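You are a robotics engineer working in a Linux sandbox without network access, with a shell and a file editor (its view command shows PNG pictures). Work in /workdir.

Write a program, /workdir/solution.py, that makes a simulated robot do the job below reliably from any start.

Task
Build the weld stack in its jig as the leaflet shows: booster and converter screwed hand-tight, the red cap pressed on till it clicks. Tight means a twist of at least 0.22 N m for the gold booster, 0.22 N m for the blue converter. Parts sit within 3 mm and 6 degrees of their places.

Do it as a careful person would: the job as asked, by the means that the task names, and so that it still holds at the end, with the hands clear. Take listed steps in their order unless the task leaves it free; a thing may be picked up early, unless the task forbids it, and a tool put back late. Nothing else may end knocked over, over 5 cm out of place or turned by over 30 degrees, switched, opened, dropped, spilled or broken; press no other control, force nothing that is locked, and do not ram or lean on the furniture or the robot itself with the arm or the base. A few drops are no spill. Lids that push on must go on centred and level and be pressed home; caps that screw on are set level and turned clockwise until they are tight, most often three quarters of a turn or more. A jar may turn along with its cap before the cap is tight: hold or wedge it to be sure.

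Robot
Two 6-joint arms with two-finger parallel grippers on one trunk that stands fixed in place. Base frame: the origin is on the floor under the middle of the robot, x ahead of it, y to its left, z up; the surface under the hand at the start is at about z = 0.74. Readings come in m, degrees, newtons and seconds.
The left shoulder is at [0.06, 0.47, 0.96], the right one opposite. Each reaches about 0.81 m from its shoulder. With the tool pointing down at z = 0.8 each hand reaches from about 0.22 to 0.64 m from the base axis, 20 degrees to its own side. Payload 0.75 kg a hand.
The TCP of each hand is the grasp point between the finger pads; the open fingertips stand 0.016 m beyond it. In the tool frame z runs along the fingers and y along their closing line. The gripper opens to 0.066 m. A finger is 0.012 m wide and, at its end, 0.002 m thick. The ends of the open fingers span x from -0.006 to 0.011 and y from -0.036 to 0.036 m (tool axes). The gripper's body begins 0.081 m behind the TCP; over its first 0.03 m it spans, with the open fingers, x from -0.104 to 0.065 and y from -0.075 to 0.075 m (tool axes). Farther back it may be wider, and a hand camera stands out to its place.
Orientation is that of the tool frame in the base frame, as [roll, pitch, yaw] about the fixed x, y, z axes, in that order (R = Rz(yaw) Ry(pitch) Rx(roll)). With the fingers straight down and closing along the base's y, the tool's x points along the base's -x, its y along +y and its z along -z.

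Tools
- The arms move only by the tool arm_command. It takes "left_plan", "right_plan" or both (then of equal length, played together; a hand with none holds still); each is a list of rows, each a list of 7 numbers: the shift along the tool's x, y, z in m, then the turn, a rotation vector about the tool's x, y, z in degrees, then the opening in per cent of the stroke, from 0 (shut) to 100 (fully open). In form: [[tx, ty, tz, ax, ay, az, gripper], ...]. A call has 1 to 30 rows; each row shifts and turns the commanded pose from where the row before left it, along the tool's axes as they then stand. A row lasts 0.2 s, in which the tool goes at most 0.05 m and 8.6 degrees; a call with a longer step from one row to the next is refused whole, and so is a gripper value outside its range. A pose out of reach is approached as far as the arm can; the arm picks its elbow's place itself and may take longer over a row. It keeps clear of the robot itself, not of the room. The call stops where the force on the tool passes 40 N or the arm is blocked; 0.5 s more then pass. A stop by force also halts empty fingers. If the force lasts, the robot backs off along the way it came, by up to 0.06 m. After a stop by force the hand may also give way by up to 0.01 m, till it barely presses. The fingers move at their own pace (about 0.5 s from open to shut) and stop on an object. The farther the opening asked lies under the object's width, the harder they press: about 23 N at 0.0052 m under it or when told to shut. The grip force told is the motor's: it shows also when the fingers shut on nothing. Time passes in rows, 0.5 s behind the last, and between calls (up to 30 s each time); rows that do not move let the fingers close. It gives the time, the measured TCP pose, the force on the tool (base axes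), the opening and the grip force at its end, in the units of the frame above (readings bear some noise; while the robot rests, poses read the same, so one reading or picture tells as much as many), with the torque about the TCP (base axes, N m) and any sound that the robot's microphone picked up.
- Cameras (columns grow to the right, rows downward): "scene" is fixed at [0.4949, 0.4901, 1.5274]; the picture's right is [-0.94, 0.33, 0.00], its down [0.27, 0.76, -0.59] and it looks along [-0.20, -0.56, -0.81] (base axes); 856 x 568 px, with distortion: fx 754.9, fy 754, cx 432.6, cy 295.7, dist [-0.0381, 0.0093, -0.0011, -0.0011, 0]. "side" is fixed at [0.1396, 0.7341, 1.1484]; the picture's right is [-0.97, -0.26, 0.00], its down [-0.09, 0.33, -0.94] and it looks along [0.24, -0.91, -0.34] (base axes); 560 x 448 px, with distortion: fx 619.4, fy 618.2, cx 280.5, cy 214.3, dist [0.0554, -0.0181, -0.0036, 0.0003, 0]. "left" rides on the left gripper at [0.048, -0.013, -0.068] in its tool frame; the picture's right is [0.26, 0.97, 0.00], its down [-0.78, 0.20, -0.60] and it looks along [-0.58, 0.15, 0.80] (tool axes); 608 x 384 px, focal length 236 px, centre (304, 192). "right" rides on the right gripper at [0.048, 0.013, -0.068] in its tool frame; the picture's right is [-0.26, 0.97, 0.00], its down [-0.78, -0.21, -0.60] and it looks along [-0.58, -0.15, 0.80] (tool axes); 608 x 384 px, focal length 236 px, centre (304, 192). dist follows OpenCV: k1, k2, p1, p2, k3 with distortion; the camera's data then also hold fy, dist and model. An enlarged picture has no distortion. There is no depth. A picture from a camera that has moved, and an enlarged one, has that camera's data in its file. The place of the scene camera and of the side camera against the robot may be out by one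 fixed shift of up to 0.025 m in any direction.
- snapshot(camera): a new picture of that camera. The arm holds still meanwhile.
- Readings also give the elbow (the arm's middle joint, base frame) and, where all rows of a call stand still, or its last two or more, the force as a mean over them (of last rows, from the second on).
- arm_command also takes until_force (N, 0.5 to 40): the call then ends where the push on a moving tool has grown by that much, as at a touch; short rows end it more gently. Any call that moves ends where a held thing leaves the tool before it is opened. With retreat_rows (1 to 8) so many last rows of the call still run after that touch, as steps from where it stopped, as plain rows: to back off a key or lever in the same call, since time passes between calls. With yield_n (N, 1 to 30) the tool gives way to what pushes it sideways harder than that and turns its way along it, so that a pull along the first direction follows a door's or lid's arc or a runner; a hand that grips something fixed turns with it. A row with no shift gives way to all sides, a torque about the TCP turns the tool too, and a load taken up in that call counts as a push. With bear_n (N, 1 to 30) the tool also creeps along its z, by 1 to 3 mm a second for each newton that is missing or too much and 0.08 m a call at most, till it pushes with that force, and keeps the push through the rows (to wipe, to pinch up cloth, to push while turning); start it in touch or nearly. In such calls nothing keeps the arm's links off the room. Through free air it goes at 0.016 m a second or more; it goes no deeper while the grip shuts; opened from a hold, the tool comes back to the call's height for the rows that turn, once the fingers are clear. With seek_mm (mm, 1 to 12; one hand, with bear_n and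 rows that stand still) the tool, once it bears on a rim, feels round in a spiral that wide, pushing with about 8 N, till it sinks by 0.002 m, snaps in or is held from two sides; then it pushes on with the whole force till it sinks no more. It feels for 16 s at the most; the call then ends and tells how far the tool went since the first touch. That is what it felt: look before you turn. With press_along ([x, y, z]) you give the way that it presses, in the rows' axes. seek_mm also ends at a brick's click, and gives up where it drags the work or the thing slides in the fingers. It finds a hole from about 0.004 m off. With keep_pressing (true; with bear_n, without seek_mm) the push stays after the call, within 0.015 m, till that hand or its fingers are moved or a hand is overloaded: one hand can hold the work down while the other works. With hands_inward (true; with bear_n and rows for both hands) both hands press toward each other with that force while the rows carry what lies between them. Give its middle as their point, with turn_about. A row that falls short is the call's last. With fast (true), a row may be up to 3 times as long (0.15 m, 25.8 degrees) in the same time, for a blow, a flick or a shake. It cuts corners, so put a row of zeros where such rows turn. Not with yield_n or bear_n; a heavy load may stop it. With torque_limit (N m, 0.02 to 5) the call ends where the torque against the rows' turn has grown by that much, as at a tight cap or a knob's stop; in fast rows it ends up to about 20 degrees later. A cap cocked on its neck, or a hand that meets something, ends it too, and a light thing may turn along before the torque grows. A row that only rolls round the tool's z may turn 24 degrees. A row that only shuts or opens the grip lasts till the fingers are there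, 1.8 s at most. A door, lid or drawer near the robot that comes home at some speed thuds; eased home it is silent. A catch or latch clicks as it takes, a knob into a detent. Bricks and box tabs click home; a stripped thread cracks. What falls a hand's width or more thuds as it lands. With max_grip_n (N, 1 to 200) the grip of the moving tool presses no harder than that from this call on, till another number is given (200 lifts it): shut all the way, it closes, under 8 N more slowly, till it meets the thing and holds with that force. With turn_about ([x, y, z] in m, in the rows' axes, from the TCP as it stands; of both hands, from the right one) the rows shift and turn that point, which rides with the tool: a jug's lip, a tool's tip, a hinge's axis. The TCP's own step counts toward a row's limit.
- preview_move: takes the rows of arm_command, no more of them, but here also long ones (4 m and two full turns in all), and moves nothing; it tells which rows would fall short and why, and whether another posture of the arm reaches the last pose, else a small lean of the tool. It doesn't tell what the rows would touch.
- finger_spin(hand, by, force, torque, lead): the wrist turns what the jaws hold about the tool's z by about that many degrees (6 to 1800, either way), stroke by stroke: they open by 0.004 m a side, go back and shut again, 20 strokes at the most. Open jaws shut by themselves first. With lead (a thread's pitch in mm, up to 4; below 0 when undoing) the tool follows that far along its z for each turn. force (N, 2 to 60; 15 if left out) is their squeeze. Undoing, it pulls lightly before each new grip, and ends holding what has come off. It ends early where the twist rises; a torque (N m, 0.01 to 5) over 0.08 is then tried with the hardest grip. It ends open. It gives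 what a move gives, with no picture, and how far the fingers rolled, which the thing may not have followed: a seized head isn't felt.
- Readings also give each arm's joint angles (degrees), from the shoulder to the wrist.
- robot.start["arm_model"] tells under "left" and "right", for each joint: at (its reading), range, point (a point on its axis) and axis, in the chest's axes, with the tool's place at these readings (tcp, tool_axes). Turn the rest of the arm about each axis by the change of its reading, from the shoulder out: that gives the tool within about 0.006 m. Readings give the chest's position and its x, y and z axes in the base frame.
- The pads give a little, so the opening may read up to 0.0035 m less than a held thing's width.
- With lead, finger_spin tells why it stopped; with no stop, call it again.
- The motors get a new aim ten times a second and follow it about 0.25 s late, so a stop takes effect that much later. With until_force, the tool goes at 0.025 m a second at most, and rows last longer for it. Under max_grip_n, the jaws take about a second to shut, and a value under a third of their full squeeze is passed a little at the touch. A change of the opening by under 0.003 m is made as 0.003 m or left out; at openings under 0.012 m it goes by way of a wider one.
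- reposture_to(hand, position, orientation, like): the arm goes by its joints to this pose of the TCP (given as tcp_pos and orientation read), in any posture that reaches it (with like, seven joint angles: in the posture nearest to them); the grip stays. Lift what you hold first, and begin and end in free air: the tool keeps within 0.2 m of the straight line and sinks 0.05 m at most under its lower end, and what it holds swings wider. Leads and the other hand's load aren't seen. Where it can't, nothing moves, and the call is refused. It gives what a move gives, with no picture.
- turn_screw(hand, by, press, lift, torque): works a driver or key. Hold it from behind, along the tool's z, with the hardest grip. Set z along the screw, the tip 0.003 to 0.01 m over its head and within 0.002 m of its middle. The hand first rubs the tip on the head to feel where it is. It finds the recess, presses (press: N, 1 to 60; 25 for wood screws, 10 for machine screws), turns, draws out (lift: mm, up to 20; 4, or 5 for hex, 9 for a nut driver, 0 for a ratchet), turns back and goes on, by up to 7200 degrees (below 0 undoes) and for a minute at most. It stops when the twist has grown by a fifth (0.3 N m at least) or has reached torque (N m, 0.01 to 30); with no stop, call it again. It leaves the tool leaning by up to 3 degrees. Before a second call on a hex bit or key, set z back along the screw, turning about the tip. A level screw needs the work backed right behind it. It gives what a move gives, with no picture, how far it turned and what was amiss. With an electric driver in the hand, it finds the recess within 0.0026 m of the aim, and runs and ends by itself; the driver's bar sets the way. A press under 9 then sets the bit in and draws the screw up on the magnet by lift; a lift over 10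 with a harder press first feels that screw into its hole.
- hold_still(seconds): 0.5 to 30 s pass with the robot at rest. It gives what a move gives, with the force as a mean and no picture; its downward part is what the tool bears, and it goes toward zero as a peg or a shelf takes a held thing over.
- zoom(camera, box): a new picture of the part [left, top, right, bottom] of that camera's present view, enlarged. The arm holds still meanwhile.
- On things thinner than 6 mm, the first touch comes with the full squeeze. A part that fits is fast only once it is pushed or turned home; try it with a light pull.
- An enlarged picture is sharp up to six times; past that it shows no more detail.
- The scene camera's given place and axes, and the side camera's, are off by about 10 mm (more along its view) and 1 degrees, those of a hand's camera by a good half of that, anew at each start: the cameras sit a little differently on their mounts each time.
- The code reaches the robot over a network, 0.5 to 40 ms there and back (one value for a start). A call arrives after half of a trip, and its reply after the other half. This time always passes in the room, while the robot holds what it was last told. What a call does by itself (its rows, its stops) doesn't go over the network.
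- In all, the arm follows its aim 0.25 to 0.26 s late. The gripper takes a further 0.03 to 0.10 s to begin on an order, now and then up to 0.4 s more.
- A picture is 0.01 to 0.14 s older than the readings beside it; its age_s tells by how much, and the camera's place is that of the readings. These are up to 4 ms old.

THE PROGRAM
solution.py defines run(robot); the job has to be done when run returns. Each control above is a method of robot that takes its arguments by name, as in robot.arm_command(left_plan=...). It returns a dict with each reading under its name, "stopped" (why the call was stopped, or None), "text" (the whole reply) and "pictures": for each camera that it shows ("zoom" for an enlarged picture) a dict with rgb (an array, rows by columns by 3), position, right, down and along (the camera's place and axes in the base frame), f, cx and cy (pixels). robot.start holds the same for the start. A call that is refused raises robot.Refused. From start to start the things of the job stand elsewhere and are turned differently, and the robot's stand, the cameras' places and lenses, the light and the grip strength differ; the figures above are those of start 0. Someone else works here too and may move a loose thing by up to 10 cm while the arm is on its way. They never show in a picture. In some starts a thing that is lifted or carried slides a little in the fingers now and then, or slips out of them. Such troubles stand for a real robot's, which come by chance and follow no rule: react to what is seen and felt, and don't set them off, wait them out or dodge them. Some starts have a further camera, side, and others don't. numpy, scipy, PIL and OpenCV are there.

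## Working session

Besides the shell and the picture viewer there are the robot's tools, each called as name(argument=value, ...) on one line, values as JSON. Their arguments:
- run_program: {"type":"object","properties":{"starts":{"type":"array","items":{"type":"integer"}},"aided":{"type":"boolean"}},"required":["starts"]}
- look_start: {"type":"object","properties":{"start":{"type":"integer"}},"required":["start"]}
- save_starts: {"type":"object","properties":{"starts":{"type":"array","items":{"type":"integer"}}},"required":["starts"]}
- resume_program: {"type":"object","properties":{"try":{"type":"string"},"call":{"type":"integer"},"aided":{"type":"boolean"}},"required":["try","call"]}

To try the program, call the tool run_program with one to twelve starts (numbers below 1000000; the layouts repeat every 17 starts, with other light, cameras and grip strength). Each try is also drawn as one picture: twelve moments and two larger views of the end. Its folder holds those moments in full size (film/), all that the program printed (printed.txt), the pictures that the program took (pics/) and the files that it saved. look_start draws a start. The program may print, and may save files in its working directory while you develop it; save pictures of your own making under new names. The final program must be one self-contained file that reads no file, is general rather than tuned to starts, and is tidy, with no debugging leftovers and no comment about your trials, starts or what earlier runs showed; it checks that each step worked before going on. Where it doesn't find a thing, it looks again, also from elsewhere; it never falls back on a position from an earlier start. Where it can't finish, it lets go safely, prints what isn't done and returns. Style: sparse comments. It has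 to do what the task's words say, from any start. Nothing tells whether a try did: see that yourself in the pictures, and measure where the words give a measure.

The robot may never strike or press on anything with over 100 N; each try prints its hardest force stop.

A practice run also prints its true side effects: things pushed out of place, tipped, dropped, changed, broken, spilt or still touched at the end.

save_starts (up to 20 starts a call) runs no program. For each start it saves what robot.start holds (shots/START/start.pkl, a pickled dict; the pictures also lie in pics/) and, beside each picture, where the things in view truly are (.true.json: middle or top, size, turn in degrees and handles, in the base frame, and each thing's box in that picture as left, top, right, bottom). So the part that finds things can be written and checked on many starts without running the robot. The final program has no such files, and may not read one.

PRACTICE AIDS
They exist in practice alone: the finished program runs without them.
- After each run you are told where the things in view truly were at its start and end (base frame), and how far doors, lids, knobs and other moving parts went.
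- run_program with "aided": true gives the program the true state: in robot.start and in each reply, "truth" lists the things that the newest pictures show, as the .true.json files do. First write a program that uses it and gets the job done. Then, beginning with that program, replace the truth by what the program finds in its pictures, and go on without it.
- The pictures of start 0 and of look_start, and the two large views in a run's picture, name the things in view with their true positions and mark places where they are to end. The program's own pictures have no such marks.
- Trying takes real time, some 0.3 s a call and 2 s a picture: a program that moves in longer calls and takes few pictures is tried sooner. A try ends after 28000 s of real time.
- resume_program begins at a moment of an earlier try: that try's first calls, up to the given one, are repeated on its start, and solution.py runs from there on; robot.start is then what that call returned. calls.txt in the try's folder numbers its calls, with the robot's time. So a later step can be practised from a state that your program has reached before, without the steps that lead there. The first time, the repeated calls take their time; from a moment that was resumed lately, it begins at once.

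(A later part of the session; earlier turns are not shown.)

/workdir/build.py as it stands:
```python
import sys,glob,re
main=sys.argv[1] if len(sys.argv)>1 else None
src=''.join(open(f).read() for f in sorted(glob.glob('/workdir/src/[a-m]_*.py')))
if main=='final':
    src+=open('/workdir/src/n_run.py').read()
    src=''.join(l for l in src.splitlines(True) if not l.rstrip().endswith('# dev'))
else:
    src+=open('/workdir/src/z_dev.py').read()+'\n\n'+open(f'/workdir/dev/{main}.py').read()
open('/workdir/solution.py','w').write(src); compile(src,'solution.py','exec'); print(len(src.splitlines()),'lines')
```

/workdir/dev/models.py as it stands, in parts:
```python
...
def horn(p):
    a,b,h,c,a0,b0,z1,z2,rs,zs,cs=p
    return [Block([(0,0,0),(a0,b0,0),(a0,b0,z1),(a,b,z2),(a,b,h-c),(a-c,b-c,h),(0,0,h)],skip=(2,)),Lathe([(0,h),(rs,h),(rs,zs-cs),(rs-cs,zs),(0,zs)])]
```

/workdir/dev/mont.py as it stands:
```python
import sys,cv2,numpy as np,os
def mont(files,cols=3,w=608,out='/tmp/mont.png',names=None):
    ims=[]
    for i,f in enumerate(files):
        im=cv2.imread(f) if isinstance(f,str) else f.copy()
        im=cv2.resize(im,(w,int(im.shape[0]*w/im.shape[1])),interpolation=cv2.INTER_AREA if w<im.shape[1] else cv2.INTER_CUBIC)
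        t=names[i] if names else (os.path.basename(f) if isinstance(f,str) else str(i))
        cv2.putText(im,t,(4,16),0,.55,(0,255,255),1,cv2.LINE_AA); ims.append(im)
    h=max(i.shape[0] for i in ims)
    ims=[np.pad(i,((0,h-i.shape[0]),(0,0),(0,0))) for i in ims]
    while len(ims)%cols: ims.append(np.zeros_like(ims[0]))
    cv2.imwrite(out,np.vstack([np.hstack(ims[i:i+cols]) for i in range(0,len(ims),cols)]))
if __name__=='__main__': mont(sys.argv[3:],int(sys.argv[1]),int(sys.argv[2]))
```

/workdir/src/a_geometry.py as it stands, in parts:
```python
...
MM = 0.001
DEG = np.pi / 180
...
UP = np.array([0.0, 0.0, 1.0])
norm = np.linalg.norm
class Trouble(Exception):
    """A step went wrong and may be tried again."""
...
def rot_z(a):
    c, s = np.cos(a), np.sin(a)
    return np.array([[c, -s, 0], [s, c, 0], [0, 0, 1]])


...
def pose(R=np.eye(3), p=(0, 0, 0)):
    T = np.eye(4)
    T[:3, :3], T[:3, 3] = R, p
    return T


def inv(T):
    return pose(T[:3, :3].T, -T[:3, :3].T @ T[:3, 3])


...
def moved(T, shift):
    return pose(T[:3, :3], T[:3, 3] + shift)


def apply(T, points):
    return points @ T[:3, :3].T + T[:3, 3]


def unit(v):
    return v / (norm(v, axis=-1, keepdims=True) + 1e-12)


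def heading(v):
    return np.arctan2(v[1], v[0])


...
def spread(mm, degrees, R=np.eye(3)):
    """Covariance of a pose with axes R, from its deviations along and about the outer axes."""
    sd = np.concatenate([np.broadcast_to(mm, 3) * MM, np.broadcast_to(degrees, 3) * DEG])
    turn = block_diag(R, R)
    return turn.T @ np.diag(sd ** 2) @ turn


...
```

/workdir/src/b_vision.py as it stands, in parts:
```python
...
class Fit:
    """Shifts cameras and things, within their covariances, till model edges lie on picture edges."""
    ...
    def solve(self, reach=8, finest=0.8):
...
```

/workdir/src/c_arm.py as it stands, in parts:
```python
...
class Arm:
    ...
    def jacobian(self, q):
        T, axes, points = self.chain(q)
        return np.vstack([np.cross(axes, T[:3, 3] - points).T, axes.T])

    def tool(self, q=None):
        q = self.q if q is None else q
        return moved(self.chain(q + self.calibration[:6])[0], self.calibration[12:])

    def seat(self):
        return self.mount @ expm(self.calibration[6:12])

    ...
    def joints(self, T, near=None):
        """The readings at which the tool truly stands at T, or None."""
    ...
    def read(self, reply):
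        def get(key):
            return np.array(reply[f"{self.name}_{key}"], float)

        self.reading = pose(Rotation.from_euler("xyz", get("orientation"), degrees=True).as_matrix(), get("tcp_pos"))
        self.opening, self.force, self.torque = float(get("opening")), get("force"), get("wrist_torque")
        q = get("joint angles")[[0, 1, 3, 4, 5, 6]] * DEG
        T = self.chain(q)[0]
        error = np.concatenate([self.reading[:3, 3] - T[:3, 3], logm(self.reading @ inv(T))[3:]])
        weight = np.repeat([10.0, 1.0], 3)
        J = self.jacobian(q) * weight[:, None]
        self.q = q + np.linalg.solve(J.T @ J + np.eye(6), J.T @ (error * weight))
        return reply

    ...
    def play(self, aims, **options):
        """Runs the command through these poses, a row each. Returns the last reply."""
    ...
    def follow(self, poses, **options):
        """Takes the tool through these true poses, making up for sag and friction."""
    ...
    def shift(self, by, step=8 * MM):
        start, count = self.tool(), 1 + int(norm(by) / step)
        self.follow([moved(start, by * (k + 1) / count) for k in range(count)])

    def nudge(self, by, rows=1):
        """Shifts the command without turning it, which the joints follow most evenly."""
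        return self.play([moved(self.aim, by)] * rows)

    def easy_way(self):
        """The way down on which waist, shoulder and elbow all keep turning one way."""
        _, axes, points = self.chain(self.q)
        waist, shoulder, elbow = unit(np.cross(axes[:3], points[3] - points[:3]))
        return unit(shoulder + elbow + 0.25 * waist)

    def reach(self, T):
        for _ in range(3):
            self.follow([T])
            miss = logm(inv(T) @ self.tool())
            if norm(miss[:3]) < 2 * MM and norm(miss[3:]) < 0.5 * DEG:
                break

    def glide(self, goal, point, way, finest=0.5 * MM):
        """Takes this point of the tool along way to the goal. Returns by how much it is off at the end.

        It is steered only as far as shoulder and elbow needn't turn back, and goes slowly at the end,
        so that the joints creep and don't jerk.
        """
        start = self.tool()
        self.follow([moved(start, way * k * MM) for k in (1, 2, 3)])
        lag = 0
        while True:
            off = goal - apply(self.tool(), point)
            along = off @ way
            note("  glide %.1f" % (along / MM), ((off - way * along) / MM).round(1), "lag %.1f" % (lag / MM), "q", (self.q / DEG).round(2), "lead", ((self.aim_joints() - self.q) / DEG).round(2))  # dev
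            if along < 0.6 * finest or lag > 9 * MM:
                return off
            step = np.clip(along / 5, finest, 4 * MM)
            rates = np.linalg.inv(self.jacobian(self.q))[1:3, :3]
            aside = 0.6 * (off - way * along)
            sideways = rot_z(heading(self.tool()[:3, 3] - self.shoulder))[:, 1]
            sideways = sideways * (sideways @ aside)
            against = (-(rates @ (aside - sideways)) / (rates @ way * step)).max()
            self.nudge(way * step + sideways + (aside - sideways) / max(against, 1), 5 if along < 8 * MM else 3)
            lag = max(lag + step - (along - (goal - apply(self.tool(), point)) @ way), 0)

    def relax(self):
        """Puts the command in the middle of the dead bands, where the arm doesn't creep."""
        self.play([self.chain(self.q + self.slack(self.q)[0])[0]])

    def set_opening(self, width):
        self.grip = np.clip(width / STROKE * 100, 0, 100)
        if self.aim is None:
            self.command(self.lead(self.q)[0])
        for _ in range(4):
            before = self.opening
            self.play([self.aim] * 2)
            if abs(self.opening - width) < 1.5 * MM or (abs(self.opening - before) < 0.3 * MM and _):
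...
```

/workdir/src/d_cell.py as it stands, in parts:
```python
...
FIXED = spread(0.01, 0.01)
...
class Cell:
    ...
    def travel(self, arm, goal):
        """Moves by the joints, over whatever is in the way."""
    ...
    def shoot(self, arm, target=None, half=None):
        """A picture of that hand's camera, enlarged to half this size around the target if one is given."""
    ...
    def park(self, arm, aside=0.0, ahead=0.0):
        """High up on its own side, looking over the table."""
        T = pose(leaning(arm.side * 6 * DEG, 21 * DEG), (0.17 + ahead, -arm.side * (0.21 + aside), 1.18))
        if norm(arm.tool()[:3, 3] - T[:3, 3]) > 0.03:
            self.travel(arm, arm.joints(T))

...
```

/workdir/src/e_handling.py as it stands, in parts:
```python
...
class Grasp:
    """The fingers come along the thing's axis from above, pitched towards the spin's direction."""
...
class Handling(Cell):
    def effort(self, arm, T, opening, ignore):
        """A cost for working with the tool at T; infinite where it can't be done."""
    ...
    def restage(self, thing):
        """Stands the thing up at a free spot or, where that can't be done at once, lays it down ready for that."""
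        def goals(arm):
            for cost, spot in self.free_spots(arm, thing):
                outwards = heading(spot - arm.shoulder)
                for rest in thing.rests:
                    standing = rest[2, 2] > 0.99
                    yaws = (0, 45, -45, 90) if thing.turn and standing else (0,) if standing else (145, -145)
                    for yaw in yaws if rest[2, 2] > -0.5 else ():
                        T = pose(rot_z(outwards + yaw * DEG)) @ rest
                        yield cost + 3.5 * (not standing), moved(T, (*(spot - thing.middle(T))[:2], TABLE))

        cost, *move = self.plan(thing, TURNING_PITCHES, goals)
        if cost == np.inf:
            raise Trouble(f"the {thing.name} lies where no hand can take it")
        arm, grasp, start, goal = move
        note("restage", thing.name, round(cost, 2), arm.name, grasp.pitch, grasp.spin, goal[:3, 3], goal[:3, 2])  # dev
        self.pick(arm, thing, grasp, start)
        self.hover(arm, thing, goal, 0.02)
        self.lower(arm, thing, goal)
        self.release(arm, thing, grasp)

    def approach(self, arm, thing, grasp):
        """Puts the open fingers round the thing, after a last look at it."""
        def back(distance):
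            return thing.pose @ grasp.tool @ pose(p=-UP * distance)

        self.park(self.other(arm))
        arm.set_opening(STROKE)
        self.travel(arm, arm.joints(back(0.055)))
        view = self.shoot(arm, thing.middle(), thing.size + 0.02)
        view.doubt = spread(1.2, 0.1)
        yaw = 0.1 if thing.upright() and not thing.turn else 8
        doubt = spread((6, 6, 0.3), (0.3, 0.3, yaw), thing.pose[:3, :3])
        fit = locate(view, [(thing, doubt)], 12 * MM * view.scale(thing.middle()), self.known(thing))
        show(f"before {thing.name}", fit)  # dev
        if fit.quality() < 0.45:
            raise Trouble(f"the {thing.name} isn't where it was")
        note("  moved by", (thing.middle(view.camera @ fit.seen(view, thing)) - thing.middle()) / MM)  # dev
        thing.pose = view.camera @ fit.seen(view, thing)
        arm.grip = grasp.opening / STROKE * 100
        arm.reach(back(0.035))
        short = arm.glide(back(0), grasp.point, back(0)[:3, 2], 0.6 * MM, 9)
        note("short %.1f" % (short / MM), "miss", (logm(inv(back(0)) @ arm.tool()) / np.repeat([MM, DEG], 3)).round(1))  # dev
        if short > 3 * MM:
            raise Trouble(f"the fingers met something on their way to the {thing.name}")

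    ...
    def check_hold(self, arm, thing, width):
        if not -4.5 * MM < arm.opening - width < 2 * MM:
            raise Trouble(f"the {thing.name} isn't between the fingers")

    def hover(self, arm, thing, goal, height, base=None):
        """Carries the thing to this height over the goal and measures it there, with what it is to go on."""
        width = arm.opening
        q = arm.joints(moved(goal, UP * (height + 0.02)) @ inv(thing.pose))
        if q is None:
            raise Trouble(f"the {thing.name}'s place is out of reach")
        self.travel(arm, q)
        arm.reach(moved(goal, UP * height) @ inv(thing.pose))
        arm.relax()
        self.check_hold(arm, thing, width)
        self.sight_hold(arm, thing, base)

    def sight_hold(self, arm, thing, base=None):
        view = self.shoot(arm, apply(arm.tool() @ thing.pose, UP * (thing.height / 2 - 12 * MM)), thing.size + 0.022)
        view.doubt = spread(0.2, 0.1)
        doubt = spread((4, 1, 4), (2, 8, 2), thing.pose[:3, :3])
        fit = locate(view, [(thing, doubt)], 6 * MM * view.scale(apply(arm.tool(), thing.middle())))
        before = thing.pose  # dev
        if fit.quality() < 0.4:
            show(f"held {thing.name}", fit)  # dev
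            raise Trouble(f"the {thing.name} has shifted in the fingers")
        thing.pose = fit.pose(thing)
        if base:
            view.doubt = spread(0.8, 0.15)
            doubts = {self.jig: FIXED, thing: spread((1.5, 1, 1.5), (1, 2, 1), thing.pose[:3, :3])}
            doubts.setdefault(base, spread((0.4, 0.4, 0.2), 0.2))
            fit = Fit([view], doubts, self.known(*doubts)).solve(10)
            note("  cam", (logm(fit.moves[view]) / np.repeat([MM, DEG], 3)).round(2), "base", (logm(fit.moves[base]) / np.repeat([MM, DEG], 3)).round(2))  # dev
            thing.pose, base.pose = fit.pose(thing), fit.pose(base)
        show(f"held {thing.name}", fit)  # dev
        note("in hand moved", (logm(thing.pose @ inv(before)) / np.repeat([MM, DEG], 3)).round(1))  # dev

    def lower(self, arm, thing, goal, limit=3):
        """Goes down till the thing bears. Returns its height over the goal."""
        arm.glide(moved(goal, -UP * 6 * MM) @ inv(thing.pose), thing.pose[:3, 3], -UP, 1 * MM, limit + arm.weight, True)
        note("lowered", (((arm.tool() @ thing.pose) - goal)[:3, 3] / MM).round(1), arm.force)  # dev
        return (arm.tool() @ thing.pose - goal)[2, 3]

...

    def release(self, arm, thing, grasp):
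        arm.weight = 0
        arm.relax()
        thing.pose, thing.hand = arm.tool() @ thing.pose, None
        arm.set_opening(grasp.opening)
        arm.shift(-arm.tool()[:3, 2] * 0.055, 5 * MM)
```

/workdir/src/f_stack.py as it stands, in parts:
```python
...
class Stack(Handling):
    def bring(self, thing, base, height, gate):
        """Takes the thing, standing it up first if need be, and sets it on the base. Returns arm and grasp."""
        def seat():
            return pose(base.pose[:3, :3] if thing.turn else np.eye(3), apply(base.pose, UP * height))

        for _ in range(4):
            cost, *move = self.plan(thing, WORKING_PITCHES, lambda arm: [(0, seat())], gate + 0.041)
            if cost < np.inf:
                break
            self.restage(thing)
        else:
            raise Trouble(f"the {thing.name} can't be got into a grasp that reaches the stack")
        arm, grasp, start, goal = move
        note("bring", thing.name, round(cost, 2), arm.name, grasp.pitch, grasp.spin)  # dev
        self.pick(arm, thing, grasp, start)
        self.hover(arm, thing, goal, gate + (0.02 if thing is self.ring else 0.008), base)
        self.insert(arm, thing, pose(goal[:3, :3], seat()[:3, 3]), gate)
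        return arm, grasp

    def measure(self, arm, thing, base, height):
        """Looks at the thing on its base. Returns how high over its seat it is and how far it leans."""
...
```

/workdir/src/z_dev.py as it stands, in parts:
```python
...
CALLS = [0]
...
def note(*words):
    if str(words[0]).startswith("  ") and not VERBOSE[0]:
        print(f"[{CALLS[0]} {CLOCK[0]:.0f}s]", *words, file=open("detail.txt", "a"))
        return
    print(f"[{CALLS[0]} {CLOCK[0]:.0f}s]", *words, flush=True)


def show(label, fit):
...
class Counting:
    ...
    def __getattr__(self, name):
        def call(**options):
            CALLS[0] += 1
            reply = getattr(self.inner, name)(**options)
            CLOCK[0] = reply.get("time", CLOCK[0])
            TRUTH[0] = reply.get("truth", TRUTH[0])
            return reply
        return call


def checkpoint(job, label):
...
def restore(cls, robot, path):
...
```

```bash
cd /workdir && python3 - <<'EOF'
p='src/c_arm.py'; s=open(p).read()
s=s.replace('''        self.opening, self.force, self.torque = float(get("opening")), get("force"), get("wrist_torque")
''','''        self.opening, self.torque = float(get("opening")), get("wrist_torque")
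        self.force = get("mean force" if f"{self.name}_mean force" in reply else "force")
''')
s=s.replace("unit(shoulder + elbow + 0.25 * waist)","unit(1.3 * shoulder + elbow + 0.25 * waist)")
a=s.index("    def glide(self"); b=s.index("    def relax(self")
s=s[:a]+'''    def glide(self, goal, point, way, finest=0.5 * MM):
        """Takes this point of the tool along way to the goal. Returns by how much it is off at the end.

        It is steered only as far as shoulder and elbow needn't turn back, and goes slowly at the end,
        so that the joints creep and don't jerk.
        """
        start = self.tool()
        self.follow([moved(start, way * k * MM) for k in (1, 2, 3, 3)])
        free = self.force
        for _ in range(40):
            off = goal - apply(self.tool(), point)
            along = off @ way
            note("  glide %.1f" % (along / MM), ((off - way * along) / MM).round(1), self.force)  # dev
            if along < 0.6 * finest or (free - self.force) @ way > 7:
                break
            step = np.clip(along / 5, finest, 4 * MM)
            aside = 0.7 * (off - way * along)
            sideways = rot_z(heading(self.tool()[:3, 3] - self.shoulder))[:, 1]
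            sideways = sideways * (sideways @ aside)
            rates = np.linalg.inv(self.jacobian(self.q))[1:3, :3]
            against = min((-(rates @ (aside - sideways)) / (rates @ way * step)).max(), 4)
            self.nudge(way * step + sideways + (aside - sideways) / max(against, 1), 5 if along < 8 * MM else 3)
        return off

    def sink(self, depth, limit):
        """Goes straight down by depth, or till the push from below has grown by limit."""
        start, free = self.tool()[2, 3], self.force[2]
        for _ in range(int(depth / MM) + 15):
            gone = start - self.tool()[2, 3]
            note("  sink %.1f" % (gone / MM), (self.tool()[:3, 3] / MM).round(1), self.force)  # dev
            if gone > depth or self.force[2] - free > limit:
                break
            self.nudge(-UP * (0.7 if gone < 3 * MM else 1.5) * MM, 4)

'''+s[b:]
open(p,'w').write(s)

p='src/e_handling.py'; s=open(p).read()
s=s.replace('''        arm.reach(back(0.035))
        short = arm.glide(back(0), grasp.point, back(0)[:3, 2], 0.6 * MM, 9)
''','''        arm.reach(back(0.035))
        way = back(0)[:3, 2]
        short = arm.glide(apply(back(0), grasp.point), grasp.point, way, 0.8 * MM) @ way
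''')
s=s.replace('''        self.hover(arm, thing, goal, 0.02)
        self.lower(arm, thing, goal)
''','''        self.hover(arm, thing, goal)
        self.descend(arm, thing, goal)
        arm.sink(8 * MM, arm.weight + 2)
''')
a=s.index("    def hover(self"); b=s.index("    def sight_hold(self")
s=s[:a]+'''    def hover(self, arm, thing, goal, base=None):
        """Carries the thing over the goal and measures it there, with what it is to go on."""
        width = arm.opening
        q = arm.joints(moved(goal, UP * 0.04) @ inv(thing.pose))
        if q is None:
            raise Trouble(f"the {thing.name}'s place is out of reach")
        self.travel(arm, q)
        arm.reach(moved(goal, -arm.easy_way() * 0.028) @ inv(thing.pose))
        self.check_hold(arm, thing, width)
        self.sight_hold(arm, thing, base)

'''+s[b:]
a=s.index("    def lower(self"); b=s.index("    def release(self")
s=s[:a]+'''    def descend(self, arm, thing, goal):
        """Brings the thing's foot to just over the goal. Returns how far aside it is."""
        way = arm.easy_way()
        arm.reach(moved(goal, -way * 0.02) @ inv(thing.pose))
        return norm(arm.glide(goal[:3, 3] + UP * 0.8 * MM, thing.pose[:3, 3], way)[:2])

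    def insert(self, arm, thing, base, goal, gate):
        """Sets the thing on its base, gate being the height at which it begins to enter."""
        def height():
            note("at", ((arm.tool() @ thing.pose - goal)[:3, 3] / MM).round(1), arm.force)  # dev
            return (arm.tool() @ thing.pose - goal)[2, 3]

        mouth = moved(goal, UP * gate)
        for attempt in range(12):
            self.hover(arm, thing, mouth, base)
            aside = self.descend(arm, thing, mouth)
            if height() > gate - 2 * MM and aside > (0.7 + 0.15 * attempt) * MM:
                arm.shift(UP * 0.02)
                continue
            arm.sink(height(), 3)
            if height() > gate - 3 * MM and arm.weight > 2:
                arm.play([arm.aim], bear_n=9, seek_mm=3, press_along=(-arm.tool()[2, :3]).tolist())
                arm.aim = None
            if height() < gate - 3 * MM:
                return
            arm.shift(UP * 0.02)
        raise Trouble(f"the {thing.name} doesn't go on")

'''+s[b:]
open(p,'w').write(s)
p='src/f_stack.py'; s=open(p).read()
s=s.replace('''        self.hover(arm, thing, goal, gate + (0.02 if thing is self.ring else 0.008), base)
        self.insert(arm, thing, pose(goal[:3, :3], seat()[:3, 3]), gate)
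''','''        self.insert(arm, thing, base, goal, gate)
''')
open(p,'w').write(s)
EOF
cat > dev/t4.py <<'EOF'
def run(robot):
    job=restore(Stack,Counting(robot),'/workdir/runs/015_start0/ck_109.pkl')
    for arm in job.arms: arm.weight=0; arm.droop*=0
    for arm in job.arms: job.park(arm)
    for thing,base,h,gate in((job.horn,job.jig,9.7,20),(job.washers[0],job.horn,64,12.8)):
        arm,g=job.bring(thing,base,h*MM,gate*MM); job.release(arm,thing,g); job.measure(arm,thing,base,h*MM); job.built.append(thing)
    checkpoint(job,'washer')
    arm,g=job.bring(job.booster,job.horn,65.8*MM,11*MM)
    job.grasp=(g.pitch,g.spin)
    checkpoint(job,'booster on')
EOF
python3 build.py t4
```

```text
1487 lines
```

resume_program(try="015_start0", call=109)

```text
start 0: the program ran to its end; ended at 506 s after 311 calls; force stops 0; side effects: stack booster is still touched; picture: runs/033_start0/film.png
truly, at the start (base frame, m): silver horn middle [0.361, 0.04, 0.778], turned 89.0 degrees; copper washer middle [0.545, 0.14, 0.756], turned -84.0 degrees; black mounting ring middle [0.323, 0.185, 0.747], turned 24.0 degrees; copper washer middle [0.551, 0.082, 0.756], turned -84.0 degrees; gold booster middle [0.548, -0.131, 0.761], turned -93.0 degrees; blue converter middle [0.45, -0.147, 0.761], turned 111.0 degrees; red dust cap middle [0.361, -0.085, 0.748], turned 89.0 degrees; washer holder middle [0.548, 0.111, 0.749], turned -84.0 degrees; leaflet middle [0.71, -0.041, 0.873], turned -87.0 degrees
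truly, at the end (base frame, m): silver horn middle [0.465, -0.009, 0.789], turned 90.0 degrees; copper washer middle [0.465, -0.01, 0.815], turned -76.0 degrees; black mounting ring middle [0.323, 0.185, 0.747], turned 24.0 degrees; copper washer middle [0.551, 0.082, 0.756], turned -84.0 degrees; gold booster middle [0.465, -0.009, 0.859], turned -91.0 degrees; blue converter middle [0.45, -0.147, 0.761], turned 111.0 degrees; red dust cap middle [0.361, -0.085, 0.748], turned 89.0 degrees; washer holder middle [0.548, 0.111, 0.749], turned -84.0 degrees; leaflet middle [0.71, -0.041, 0.873], turned -87.0 degrees
horn 0.69
[130 146s] short 0.1 miss [-0.7  0.3 -0.1 -0.1 -0.1 -0.1]
[138 155s] held horn | jig 0.71 horn 0.64
[138 155s] in hand moved [ 0.1  0.3 -0.1 -0.4  0.  -0.4]
[151 173s] at [-0.2  0.  20.8] [ 0.56  0.23 -2.27]
[151 173s] at [-0.2  0.  20.8] [ 0.56  0.23 -2.27]
[170 199s] at [0.6 0.9 0. ] [-1.27 -2.86  2.55]
[170 199s] at [0.6 0.9 0. ] [-1.27 -2.86  2.55]
[180 212s] measure horn | jig 0.79 horn 0.73 ; jig 0.74 horn 0.68
[180 212s] measured [ 0.4  -0.63  0.15] lean 0.2 [ 0.4679 -0.0082  0.7884]
[180 212s] bring first washer 1.03 left 25 0
[185 219s] before first washer | first washer 0.67
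[204 243s] short 0.3 miss [ 0.4 -0.3 -0.3 -0.1 -0.1  0.2]
[212 252s] held first washer | jig 0.33 first washer 0.77 horn 0.70
[212 252s] in hand moved [-0.5 -0.2 -0.1 -0.  -0.2  0. ]
[225 268s] at [-0.8  0.7 13.4] [-1.58  2.04  1.02]
[232 274s] held first washer | jig 0.33 first washer 0.76 horn 0.71
[232 274s] in hand moved [ 0.1  0.1  0.1  0.1 -0.2 -0. ]
[244 288s] at [-1.   1.3 13.5] [-1.94  2.92  0.88]
[251 294s] held first washer | jig 0.37 first washer 0.77 horn 0.71
[251 294s] in hand moved [-0.1 -0.  -0.  -0.2  0.1  0.1]
[263 309s] at [ 0.3  1.8 12.3] [-1.32  2.25  0.41]
[269 314s] held first washer | jig 0.33 first washer 0.77 horn 0.70
[269 314s] in hand moved [ 0.   0.1 -0.   0.3  0.  -0.1]
[279 327s] at [-0.7  0.7 13.9] [-1.79  2.7   0.9 ]
[279 327s] at [-0.7  0.7 13.9] [-1.79  2.7   0.9 ]
[293 345s] at [ 0.6 -0.6  4.6] [ 0.11 -0.12  5.75]
[293 345s] at [ 0.6 -0.6  4.6] [ 0.11 -0.12  5.75]
[302 357s] measure first washer | jig 0.76 first washer 0.70 horn 0.68 ; jig 0.65 first washer 0.67 horn 0.68
[302 357s] measured [ 0.47  0.56 -0.28] lean 1.4 [ 0.467  -0.0078  0.8145]
[302 357s] CHECKPOINT washer 302
[302 357s] restage booster 2.37 right 68 0 [ 0.5  -0.32  0.74] [0. 0. 1.]
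[307 364s] before booster | booster 0.70
[326 390s] short 0.4 miss [ 0.4  1.2 -0.4 -0.3  0.4 -0. ]
[342 404s] held booster | booster 0.73
[342 404s] in hand moved [ 0.4  1.2 -0.3  0.3 -0.9 -0.6]
[365 436s] bring booster 0.41 right 25 0
[371 443s] before booster | booster 0.75
[388 466s] short 0.4 miss [-1.4  0.9 -0.4 -0.2 -0.1  0.4]
[396 475s] held booster | jig 0.59 booster 0.70 horn 0.72
[396 475s] in hand moved [-1.3  1.1  0.1  1.2 -0.4 -0.5]
[409 491s] at [-0.7 -0.1 11.9] [-0.83 -1.38 -0.73]
[409 491s] at [-0.7 -0.1 11.9] [-0.83 -1.38 -0.73]
[420 506s] at [-0.4  0.5  5.5] [ 0.19 -1.22  2.54]
[420 506s] at [-0.4  0.5  5.5] [ 0.19 -1.22  2.54]
[420 506s] CHECKPOINT booster on 420
```

View /workdir/runs/033_start0/film.png

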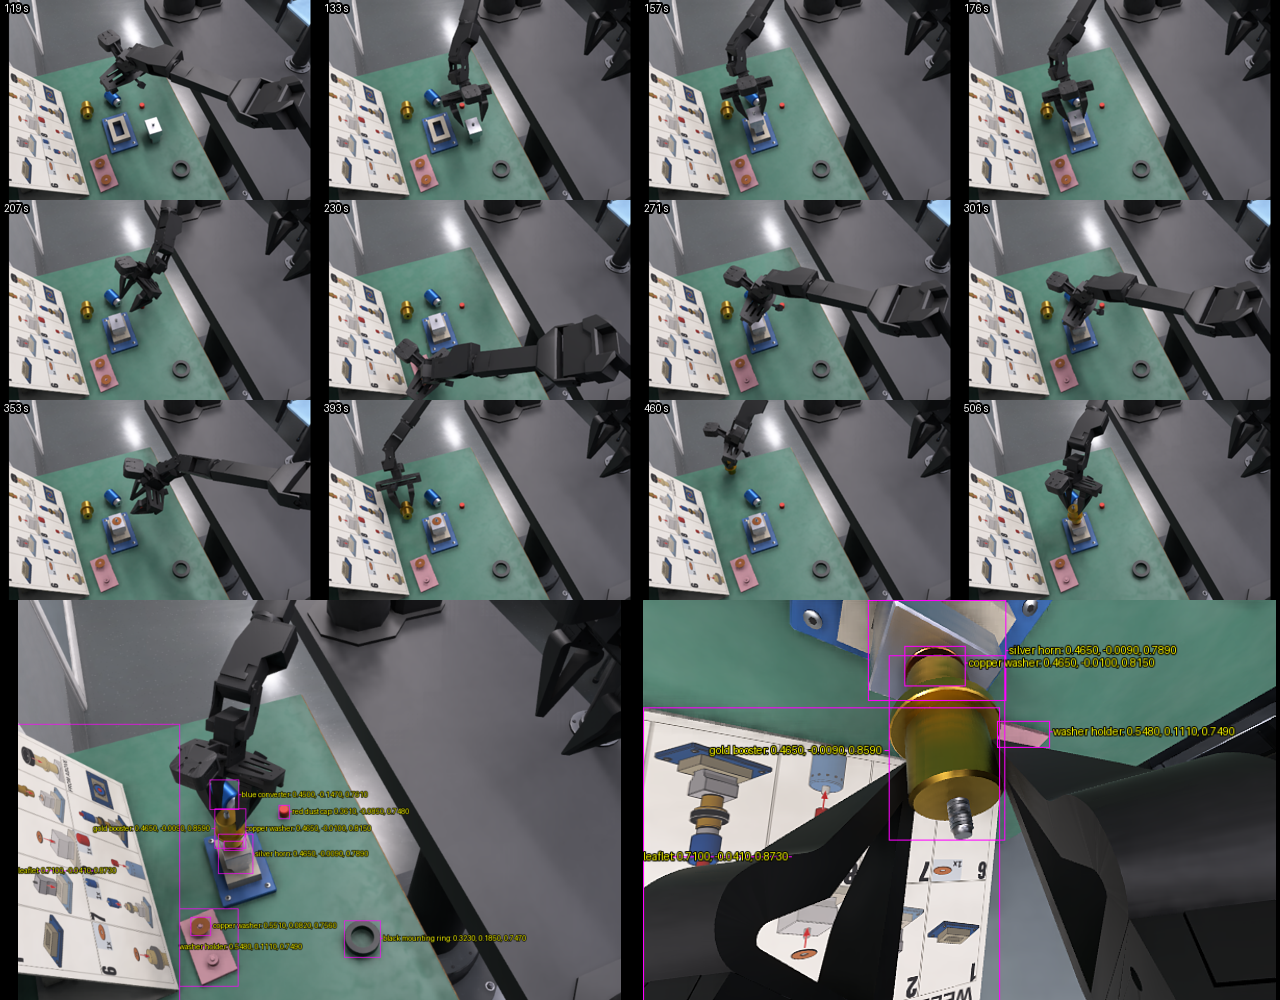

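```bash
cd /workdir; tail -62 runs/033_start0/detail.txt; python3 dev/mont.py 3 600 runs/033_start0/dbg/0212* runs/033_start0/dbg/0302* runs/033_start0/dbg/0342* runs/033_start0/dbg/0371* runs/033_start0/dbg/0396*
```

```text
[324 387s]   glide 1.0 [-0.9 -0.4 -0.3] [-0.93 -0.71  1.28]
[325 388s]   glide 0.8 [-0.9 -0.4 -0.3] [-1.11 -0.35  1.09]
[326 390s]   glide 0.4 [-1.3 -0.4 -0.3] [ 0.02 -0.16  0.84]
[344 406s]   glide 15.6 [-0.8 -1.   0.8] [ 2.   0.5 -0.6]
[345 408s]   glide 12.4 [-0.6 -1.   0.6] [ 1.67  0.25 -0.25]
[346 409s]   glide 10.0 [ 0.2 -0.6 -0.1] [1.38 0.82 0.09]
[347 410s]   glide 6.9 [-0.5 -0.5  0.5] [0.41 0.77 0.1 ]
[348 411s]   glide 5.8 [ 0.2  0.2 -0.2] [ 1.63  0.88 -0.62]
[349 413s]   glide 5.3 [ 0.2  0.4 -0.2] [ 0.86  0.66 -0.4 ]
[350 415s]   glide 4.8 [ 0.6  0.6 -0.5] [ 1.3   0.44 -0.2 ]
[351 416s]   glide 3.1 [ 0.3  0.6 -0.3] [ 1.09 -0.12  0.24]
[352 418s]   glide 2.2 [ 0.1  0.8 -0.2] [ 0.83  0.5  -0.19]
[353 419s]   glide 0.9 [-0.1  0.6  0.1] [ 0.85 -0.35  0.29]
[354 421s]   glide 1.0 [-0.1  0.5 -0. ] [0.84 0.21 0.11]
[355 422s]   glide -0.5 [ 0.1 -0.8 -0. ] [ 0.67  0.26 -0.14]
[355 422s]   sink 0.0 [ 494.1 -321.4  794.3] [ 0.67  0.26 -0.14]
[356 424s]   sink 0.4 [ 493.9 -321.4  793.9] [ 0.24 -0.66  1.3 ]
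[357 425s]   sink 0.5 [ 493.9 -321.4  793.8] [-0.41  0.17  1.55]
[358 426s]   sink 0.6 [ 493.8 -321.5  793.7] [-1.84 -0.74  3.39]
[359 428s]   sink 0.5 [ 493.8 -321.4  793.8] [-0.54 -0.13  2.81]
[360 429s]   sink 0.6 [ 493.7 -321.4  793.7] [-2.12 -0.55  4.36]
[361 430s]   sink 0.6 [ 493.7 -321.4  793.7] [-1.66 -0.29  4.24]
[362 432s]   sink 0.7 [ 493.8 -321.4  793.6] [-3.59 -1.17  6.35]
[371 443s]   moved by [-0.8443  1.4252  1.2537]
[374 447s]   glide 32.6 [-1.5 -0.5 -0.5] [-1.9  0.2  0.7]
[375 448s]   glide 28.3 [-0.9  0.1 -0.4] [-2.41 -1.03  0.84]
[376 449s]   glide 24.5 [ 0.4 -0.1  0.2] [-2.14 -0.99  1.1 ]
[377 450s]   glide 20.4 [ 0.6 -0.1  0.3] [-3.21 -1.46  1.29]
[378 452s]   glide 17.2 [ 0.6 -1.   0.5] [-2.7  -1.43  1.26]
[379 453s]   glide 14.0 [ 0.7 -0.9  0.5] [-2.91 -1.3   1.23]
[380 454s]   glide 10.9 [ 0.5 -0.   0.2] [-2.71 -1.07  1.46]
[381 455s]   glide 7.8 [0.2 0.2 0. ] [-2.54 -1.14  1.07]
[382 456s]   glide 6.1 [-0.1  0.3 -0.1] [-3.18 -1.2   1.27]
[383 458s]   glide 4.1 [-0.1  0.6 -0.2] [-3.   -1.21  1.04]
[384 460s]   glide 4.0 [-0.4  0.5 -0.3] [-2.49 -0.92  1.2 ]
[385 461s]   glide 3.4 [-0.7 -0.1 -0.3] [-2.92 -1.18  0.87]
[386 463s]   glide 2.4 [-0.9 -0.3 -0.3] [-2.26 -0.97  1.12]
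[387 464s]   glide 1.7 [-1.4 -0.1 -0.6] [-1.81 -0.71  1.31]
[388 466s]   glide 0.4 [-1.6 -0.3 -0.6] [-1.71 -0.4   1.35]
[396 475s]   cam [ 0.09  0.19 -0.09  0.03  0.02  0.01] base [-0.05  0.02 -0.02 -0.05 -0.    0.04]
[400 479s]   glide 18.9 [-0.4 -1.7 -0.2] [ 1.6  1.2 -0.5]
[401 480s]   glide 15.3 [-0.9 -1.4 -0.1] [ 1.17  1.36 -0.17]
[402 481s]   glide 11.3 [-0.   0.3  0. ] [1.05 1.31 0.01]
[403 482s]   glide 9.9 [-0.3  0.1  0. ] [ 0.35  0.39 -0.45]
[404 483s]   glide 7.4 [-0.3  0.4  0.1] [ 0.85  1.2  -0.08]
[405 485s]   glide 6.3 [-0.3  0.4  0.1] [ 0.79  1.01 -0.07]
[406 486s]   glide 5.5 [-0.4  0.2  0. ] [ 1.35  0.88 -0.07]
[407 488s]   glide 3.5 [-0.3 -0.1  0. ] [ 1.08  0.84 -0.1 ]
[408 490s]   glide 2.2 [-0.1  0.3  0. ] [ 0.26 -0.23 -0.43]
[409 491s]   glide 0.0 [ 0.7  0.1 -0. ] [-0.83 -1.38 -0.73]
[409 491s]   sink 0.0 [466.2  -9.6 886.9] [-0.83 -1.38 -0.73]
[410 492s]   sink 0.7 [465.6  -9.5 886.2] [-1.94 -2.21 -0.88]
[411 494s]   sink 0.8 [465.6  -9.4 886.1] [-1.75 -2.62 -0.92]
[412 495s]   sink 0.9 [465.7  -9.4 886. ] [-0.95 -1.67 -0.08]
[413 496s]   sink 1.6 [466.   -9.3 885.3] [-0.71 -1.84  0.2 ]
[414 498s]   sink 2.1 [465.9  -9.4 884.8] [-0.41 -1.65 -0.18]
[415 499s]   sink 2.7 [465.9  -9.4 884.2] [-1.1  -1.57 -0.85]
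[416 500s]   sink 2.8 [466.   -9.4 884.1] [-0.86 -2.01 -0.69]
[417 502s]   sink 3.2 [466.1  -9.1 883.7] [ 0.63  1.02 -0.16]
[418 503s]   sink 4.2 [466.1  -8.8 882.7] [ 1.5   0.93 -0.21]
[419 504s]   sink 5.0 [466.1  -8.9 882. ] [ 0.73  0.41 -0.27]
[420 506s]   sink 6.3 [466.4  -8.8 880.6] [ 0.19 -1.22  2.54]
```

View /tmp/mont.png

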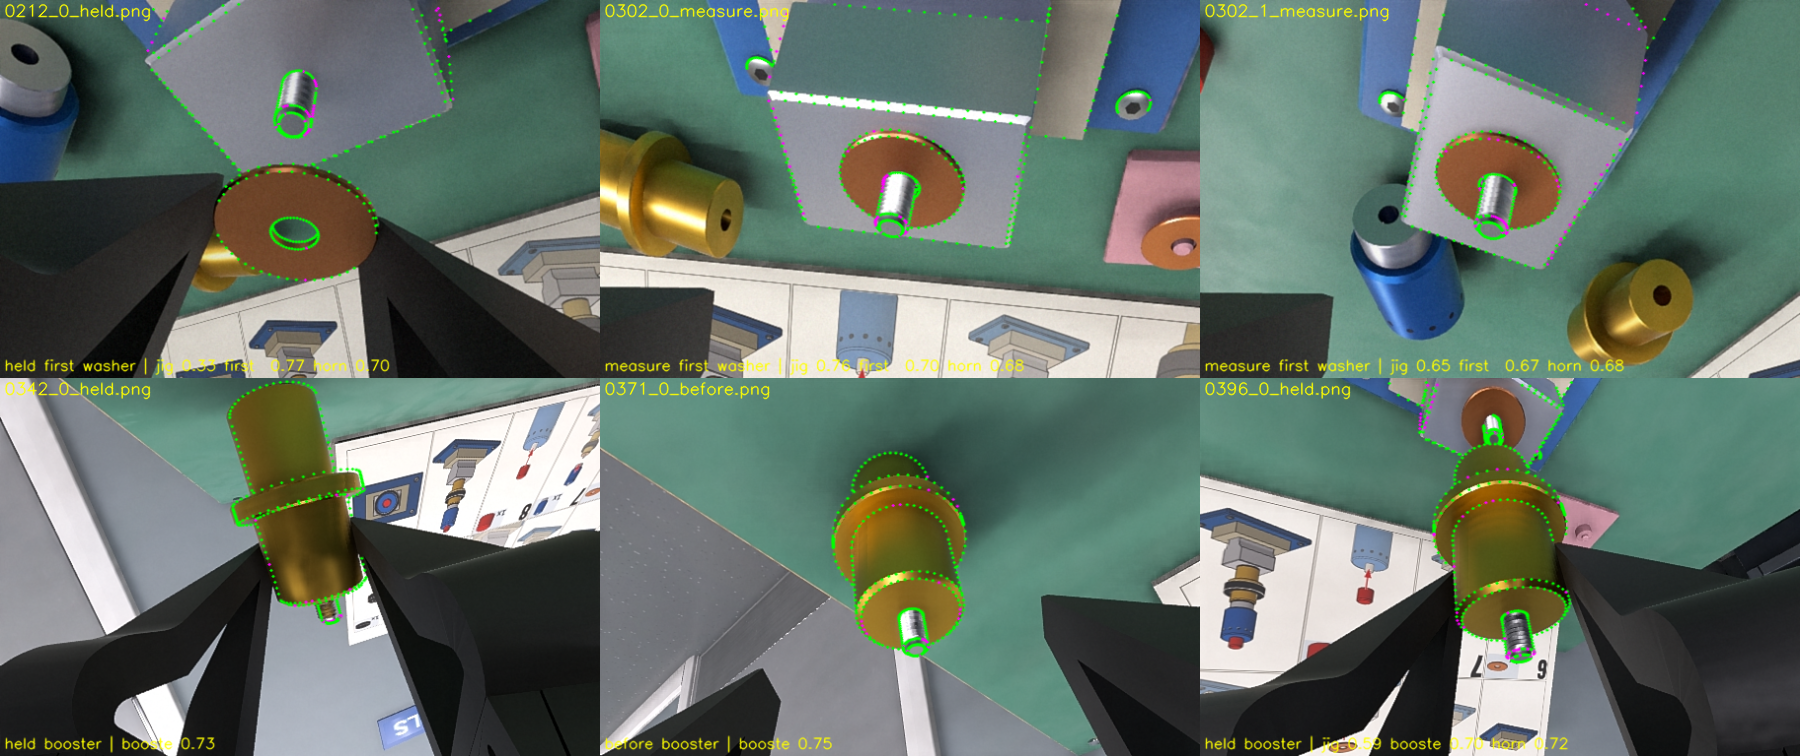

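```bash
cd /workdir && cat > dev/t3.py <<'EOF'
def run(robot):
    job=restore(Stack,Counting(robot),'/workdir/runs/033_start0/ck_420.pkl')
    arm=job.arms[0]; thing=job.booster; grasp=Grasp(thing,*job.grasp)
    seat=apply(job.horn.pose,UP*65.8*MM)
    def state(r,label):
        T=arm.tool(); F=np.array(r['right_force']); tau=arm.torque+np.cross(T[:3,3]-seat,F)
        note(label,((T@thing.pose)[:3,3]-seat)/MM,'az %.1f'%(heading(T[:3,2])/DEG),'F',F,'tz %.2f %.2f'%(arm.torque[2],tau[2]),'open',arm.opening,r['stopped'],[l for l in r['text'].split('\n') if 'sound' in l or 'heard' in l])
    def at(az,h): return pose(rot_z(az),seat+UP*h)@grasp.tool
    out=heading(seat-arm.shoulder)
    for d in range(-90,91,15): note(d,job.effort(arm,at(out+d*DEG,0),grasp.opening,[thing,job.horn,job.washers[0]]))
    az=heading(arm.tool()[:3,2]); arm.weight=0
    for stroke in range(8):
        h=((arm.tool()@inv(grasp.tool))[:3,3]-seat)[2]
        while az>out-45*DEG:
            az-=5*DEG; h-=1.5*MM*5/360
            state(arm.follow([at(az,h)]),'turn')
        arm.set_opening(grasp.opening)
        arm.follow([at(a,h) for a in np.linspace(az,out+45*DEG,16)[1:]]); az=out+45*DEG
        arm.reach(at(az,h))
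        thing.hand=None; thing.pose=pose(p=seat+UP*3*MM)
        view=job.shoot(arm,seat+UP*0.02,0.05)
        fit=Fit([view],{job.jig:FIXED,job.horn:spread(.2,.1),thing:spread((.5,.5,3),(1,1,.1))},[]).solve(14); show('screw',fit)
        note('height',(fit.pose(thing)[:3,3]-seat)/MM, fit.pose(thing)[:3,2])
        arm.set_opening(0); thing.pose=inv(arm.tool())@fit.pose(thing); thing.hand=arm.name
EOF
python3 build.py t3
```

```text
1501 lines
```

resume_program(try="033_start0", call=311)

```text
start 0: the program crashed; ended at 407 s after 39 calls; force stops 1, the hardest at 40 N; side effects: none; picture: runs/034_start0/film.png
truly, at the start (base frame, m): silver horn middle [0.361, 0.04, 0.778], turned 89.0 degrees; copper washer middle [0.545, 0.14, 0.756], turned -84.0 degrees; black mounting ring middle [0.323, 0.185, 0.747], turned 24.0 degrees; copper washer middle [0.551, 0.082, 0.756], turned -84.0 degrees; gold booster middle [0.548, -0.131, 0.761], turned -93.0 degrees; blue converter middle [0.45, -0.147, 0.761], turned 111.0 degrees; red dust cap middle [0.361, -0.085, 0.748], turned 89.0 degrees; washer holder middle [0.548, 0.111, 0.749], turned -84.0 degrees; leaflet middle [0.71, -0.041, 0.873], turned -87.0 degrees
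truly, at the end (base frame, m): silver horn middle [0.465, -0.009, 0.789], turned 90.0 degrees; copper washer middle [0.465, -0.009, 0.815], turned -75.0 degrees; black mounting ring middle [0.323, 0.185, 0.747], turned 24.0 degrees; copper washer middle [0.551, 0.082, 0.756], turned -84.0 degrees; gold booster middle [0.569, -0.057, 0.761], turned 174.0 degrees; blue converter middle [0.45, -0.147, 0.761], turned 111.0 degrees; red dust cap middle [0.361, -0.085, 0.748], turned 89.0 degrees; leaflet middle [0.71, -0.041, 0.873], turned -87.0 degrees; washer holder middle [0.548, 0.111, 0.749], turned -84.0 degrees
40 389s] turn [ 31.9757  54.7494 -12.4752] az 64.8 F [4.1 5.2 5.2] tz -0.07 0.83 open 0.0 None []
[441 390s] turn [39.881  52.6431 -8.8534] az 67.7 F [-0.7  2.   2.6] tz -0.03 0.06 open 0.0 None []
[442 390s] turn [51.2456 53.3688 -6.192 ] az 70.6 F [-5.  -2.7  1.9] tz -0.03 -0.84 open 0.0 None []
[443 391s] turn [62.3941 54.7965 -3.1513] az 74.3 F [-3.4 -1.5  1.4] tz -0.04 -0.56 open 0.0 None []
[444 392s] turn [76.15   55.4463 -1.2595] az 77.9 F [-4.9 -1.7  2.2] tz -0.07 -0.78 open 0.0 None []
[445 392s] turn [88.7912 56.0438 -1.7345] az 81.5 F [-4.4 -1.2  3.4] tz -0.06 -0.67 open 0.0 None []
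[446 393s] turn [104.2897  56.6178  -1.5942] az 85.5 F [-8.  -6.1  6.4] tz -0.02 -1.45 open 0.0 None []
[447 394s] turn [116.8931  56.7818  -2.1833] az 89.9 F [-5.8 -4.4  3.8] tz -0.04 -1.07 open 0.0 None []
[448 395s] turn [129.8103  55.4026  -4.9354] az 92.9 F [-3.3 -3.2  3.7] tz -0.04 -0.68 open 0.0 None []
[449 396s] turn [139.9111  53.646   -8.7353] az 97.6 F [-4.1 -3.   3. ] tz -0.06 -0.77 open 0.0 None []
[450 396s] turn [151.724   50.6393 -13.0775] az 101.3 F [-5.3 -2.3  1.4] tz 0.00 -0.78 open 0.0 None []
[451 397s] turn [162.4672  46.6375 -17.7869] az 104.4 F [-4.9 -3.   3.3] tz -0.05 -0.85 open 0.0 None []
[452 398s] turn [174.2045  43.1052 -24.9737] az 107.7 F [-7.6 -5.5  5.3] tz -0.02 -1.33 open 0.0 None []
[453 398s] turn [185.047   38.1235 -31.0522] az 109.8 F [-4.8 -4.1  3.6] tz -0.06 -0.94 open 0.0 None []
[454 399s] turn [187.1275  36.9145 -34.3673] az 110.8 F [-3.  -0.8  1.6] tz -0.03 -0.42 open 0.0 None []
[455 400s] turn [188.8711  35.5248 -36.5642] az 111.5 F [1.6 0.6 0.2] tz -0.05 0.17 open 0.0 None []
[456 401s] turn [190.1889  31.2585 -42.6222] az 112.9 F [-4.1 -1.   1.2] tz -0.07 -0.60 open 0.0 None []
[459 407s] stopped stopped in row 11 (right hand): the force on the tool passed its limit at 40 N (the readings are from after the stop); the commanded pose is now the measured one
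Traceback (most recent call last):
  File "solution.py", line 1496, in run
    arm.reach(at(az,h))
    ~~~~~~~~~^^^^^^^^^^
  File "solution.py", line 735, in reach
    self.follow([T])
    ~~~~~~~~~~~^^^^^
  File "solution.py", line 714, in follow
    raise Trouble(f"out of the {self.name} arm's reach")
<run_path>.Trouble: out of the right arm's reach
```

```bash
cd /workdir && tail -3 runs/033_start0/calls.txt | cut -c1-200; cut -c1-170 runs/034_start0/printed.txt | head -120
```

```text
415 503.1 s arm_command
416 504.4 s arm_command
417 505.8 s arm_command
[420 0s] -90 inf
[420 0s] -75 inf
[420 0s] -60 2.1052552682197048
[420 0s] -45 0.5817206673289543
[420 0s] -30 0.24228403132121623
[420 0s] -15 0.10207274259277185
[420 0s] 0 0.06231686450089667
[420 0s] 15 0.10497704586581633
[420 0s] 30 0.24857374410262162
[420 0s] 45 0.5967050929130764
[420 0s] 60 2.1635848989477617
[420 0s] 75 inf
[420 0s] 90 inf
[421 370s] turn [ 83.673  -98.3995 -58.4964] az 90.5 F [-5.9 -2.4  5.4] tz -0.04 -1.12 open 0.0 None []
[422 371s] turn [  79.2178 -128.7705  -67.002 ] az 96.8 F [-3.7 -1.3 -0.7] tz -0.08 -0.84 open 0.0 None []
[423 372s] turn [  82.1369 -128.226   -56.1865] az 99.5 F [-3.7 -1.1  0.4] tz -0.06 -0.81 open 0.0 None []
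[424 372s] turn [  82.4846 -129.2139  -56.3619] az 103.0 F [-5.2 -1.3  1.5] tz -0.04 -1.07 open 0.0 None []
[425 373s] turn [  83.2257 -128.486   -56.9669] az 106.7 F [-6.1 -2.3  1. ] tz -0.05 -1.33 open 0.0 None []
[426 374s] turn [  83.2779 -121.9038  -56.6673] az 109.0 F [-5.9 -2.2  1. ] tz -0.03 -1.23 open 0.0 None []
[427 375s] turn [  82.3324 -121.5925  -56.4482] az 111.4 F [-6.3 -1.5  1.3] tz -0.04 -1.24 open 0.0 None []
[428 375s] turn [  81.8217 -117.651   -57.8863] az 113.6 F [-6.3 -2.6  0.7] tz -0.08 -1.35 open 0.0 None []
[429 376s] turn [  82.5211 -118.0837  -57.5368] az 115.4 F [-6.8 -2.6  1.1] tz -0.05 -1.41 open 0.0 None []
[436 385s] screw | jig 0.00 horn 0.00 booster 0.00
[436 385s] height [0. 0. 3.] [0. 0. 1.]
[438 387s] turn [32.45   61.3318 11.1076] az 59.4 F [-10.2 -14.4  24.1] tz -0.03 -2.54 open 0.0 None []
[439 388s] turn [42.2954 64.6553 16.492 ] az 60.6 F [-11.4 -15.2  24. ] tz -0.05 -2.76 open 0.0 None []
[440 389s] turn [ 31.9757  54.7494 -12.4752] az 64.8 F [4.1 5.2 5.2] tz -0.07 0.83 open 0.0 None []
[441 390s] turn [39.881  52.6431 -8.8534] az 67.7 F [-0.7  2.   2.6] tz -0.03 0.06 open 0.0 None []
[442 390s] turn [51.2456 53.3688 -6.192 ] az 70.6 F [-5.  -2.7  1.9] tz -0.03 -0.84 open 0.0 None []
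[443 391s] turn [62.3941 54.7965 -3.1513] az 74.3 F [-3.4 -1.5  1.4] tz -0.04 -0.56 open 0.0 None []
[444 392s] turn [76.15   55.4463 -1.2595] az 77.9 F [-4.9 -1.7  2.2] tz -0.07 -0.78 open 0.0 None []
[445 392s] turn [88.7912 56.0438 -1.7345] az 81.5 F [-4.4 -1.2  3.4] tz -0.06 -0.67 open 0.0 None []
[446 393s] turn [104.2897  56.6178  -1.5942] az 85.5 F [-8.  -6.1  6.4] tz -0.02 -1.45 open 0.0 None []
[447 394s] turn [116.8931  56.7818  -2.1833] az 89.9 F [-5.8 -4.4  3.8] tz -0.04 -1.07 open 0.0 None []
[448 395s] turn [129.8103  55.4026  -4.9354] az 92.9 F [-3.3 -3.2  3.7] tz -0.04 -0.68 open 0.0 None []
[449 396s] turn [139.9111  53.646   -8.7353] az 97.6 F [-4.1 -3.   3. ] tz -0.06 -0.77 open 0.0 None []
[450 396s] turn [151.724   50.6393 -13.0775] az 101.3 F [-5.3 -2.3  1.4] tz 0.00 -0.78 open 0.0 None []
[451 397s] turn [162.4672  46.6375 -17.7869] az 104.4 F [-4.9 -3.   3.3] tz -0.05 -0.85 open 0.0 None []
[452 398s] turn [174.2045  43.1052 -24.9737] az 107.7 F [-7.6 -5.5  5.3] tz -0.02 -1.33 open 0.0 None []
[453 398s] turn [185.047   38.1235 -31.0522] az 109.8 F [-4.8 -4.1  3.6] tz -0.06 -0.94 open 0.0 None []
[454 399s] turn [187.1275  36.9145 -34.3673] az 110.8 F [-3.  -0.8  1.6] tz -0.03 -0.42 open 0.0 None []
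[455 400s] turn [188.8711  35.5248 -36.5642] az 111.5 F [1.6 0.6 0.2] tz -0.05 0.17 open 0.0 None []
[456 401s] turn [190.1889  31.2585 -42.6222] az 112.9 F [-4.1 -1.   1.2] tz -0.07 -0.60 open 0.0 None []
[459 407s] stopped stopped in row 11 (right hand): the force on the tool passed its limit at 40 N (the readings are from after the stop); the commanded pose is now the me
Traceback (most recent call last):
  File "solution.py", line 1496, in run
    arm.reach(at(az,h))
    ~~~~~~~~~^^^^^^^^^^
  File "solution.py", line 735, in reach
    self.follow([T])
    ~~~~~~~~~~~^^^^^
  File "solution.py", line 714, in follow
    raise Trouble(f"out of the {self.name} arm's reach")
<run_path>.Trouble: out of the right arm's reach
```

```bash
cd /workdir && python3 - <<'EOF'
p='src/z_dev.py'; s=open(p).read()
s=s.replace('''            CALLS[0] += 1
            reply = getattr(self.inner, name)(**options)
''','''            try:
                reply = getattr(self.inner, name)(**options)
            except self.Refused as e:
                note("  refused", name, e)
                raise
            CALLS[0] += 1
''')
open(p,'w').write(s)
EOF
python3 build.py t3; grep -n " 35[67]\.[0-9] s" runs/033_start0/calls.txt; grep -c . runs/033_start0/calls.txt
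```

```text
1505 lines
301:301 356.7 s hold_still
302:302 356.7 s zoom
417
```

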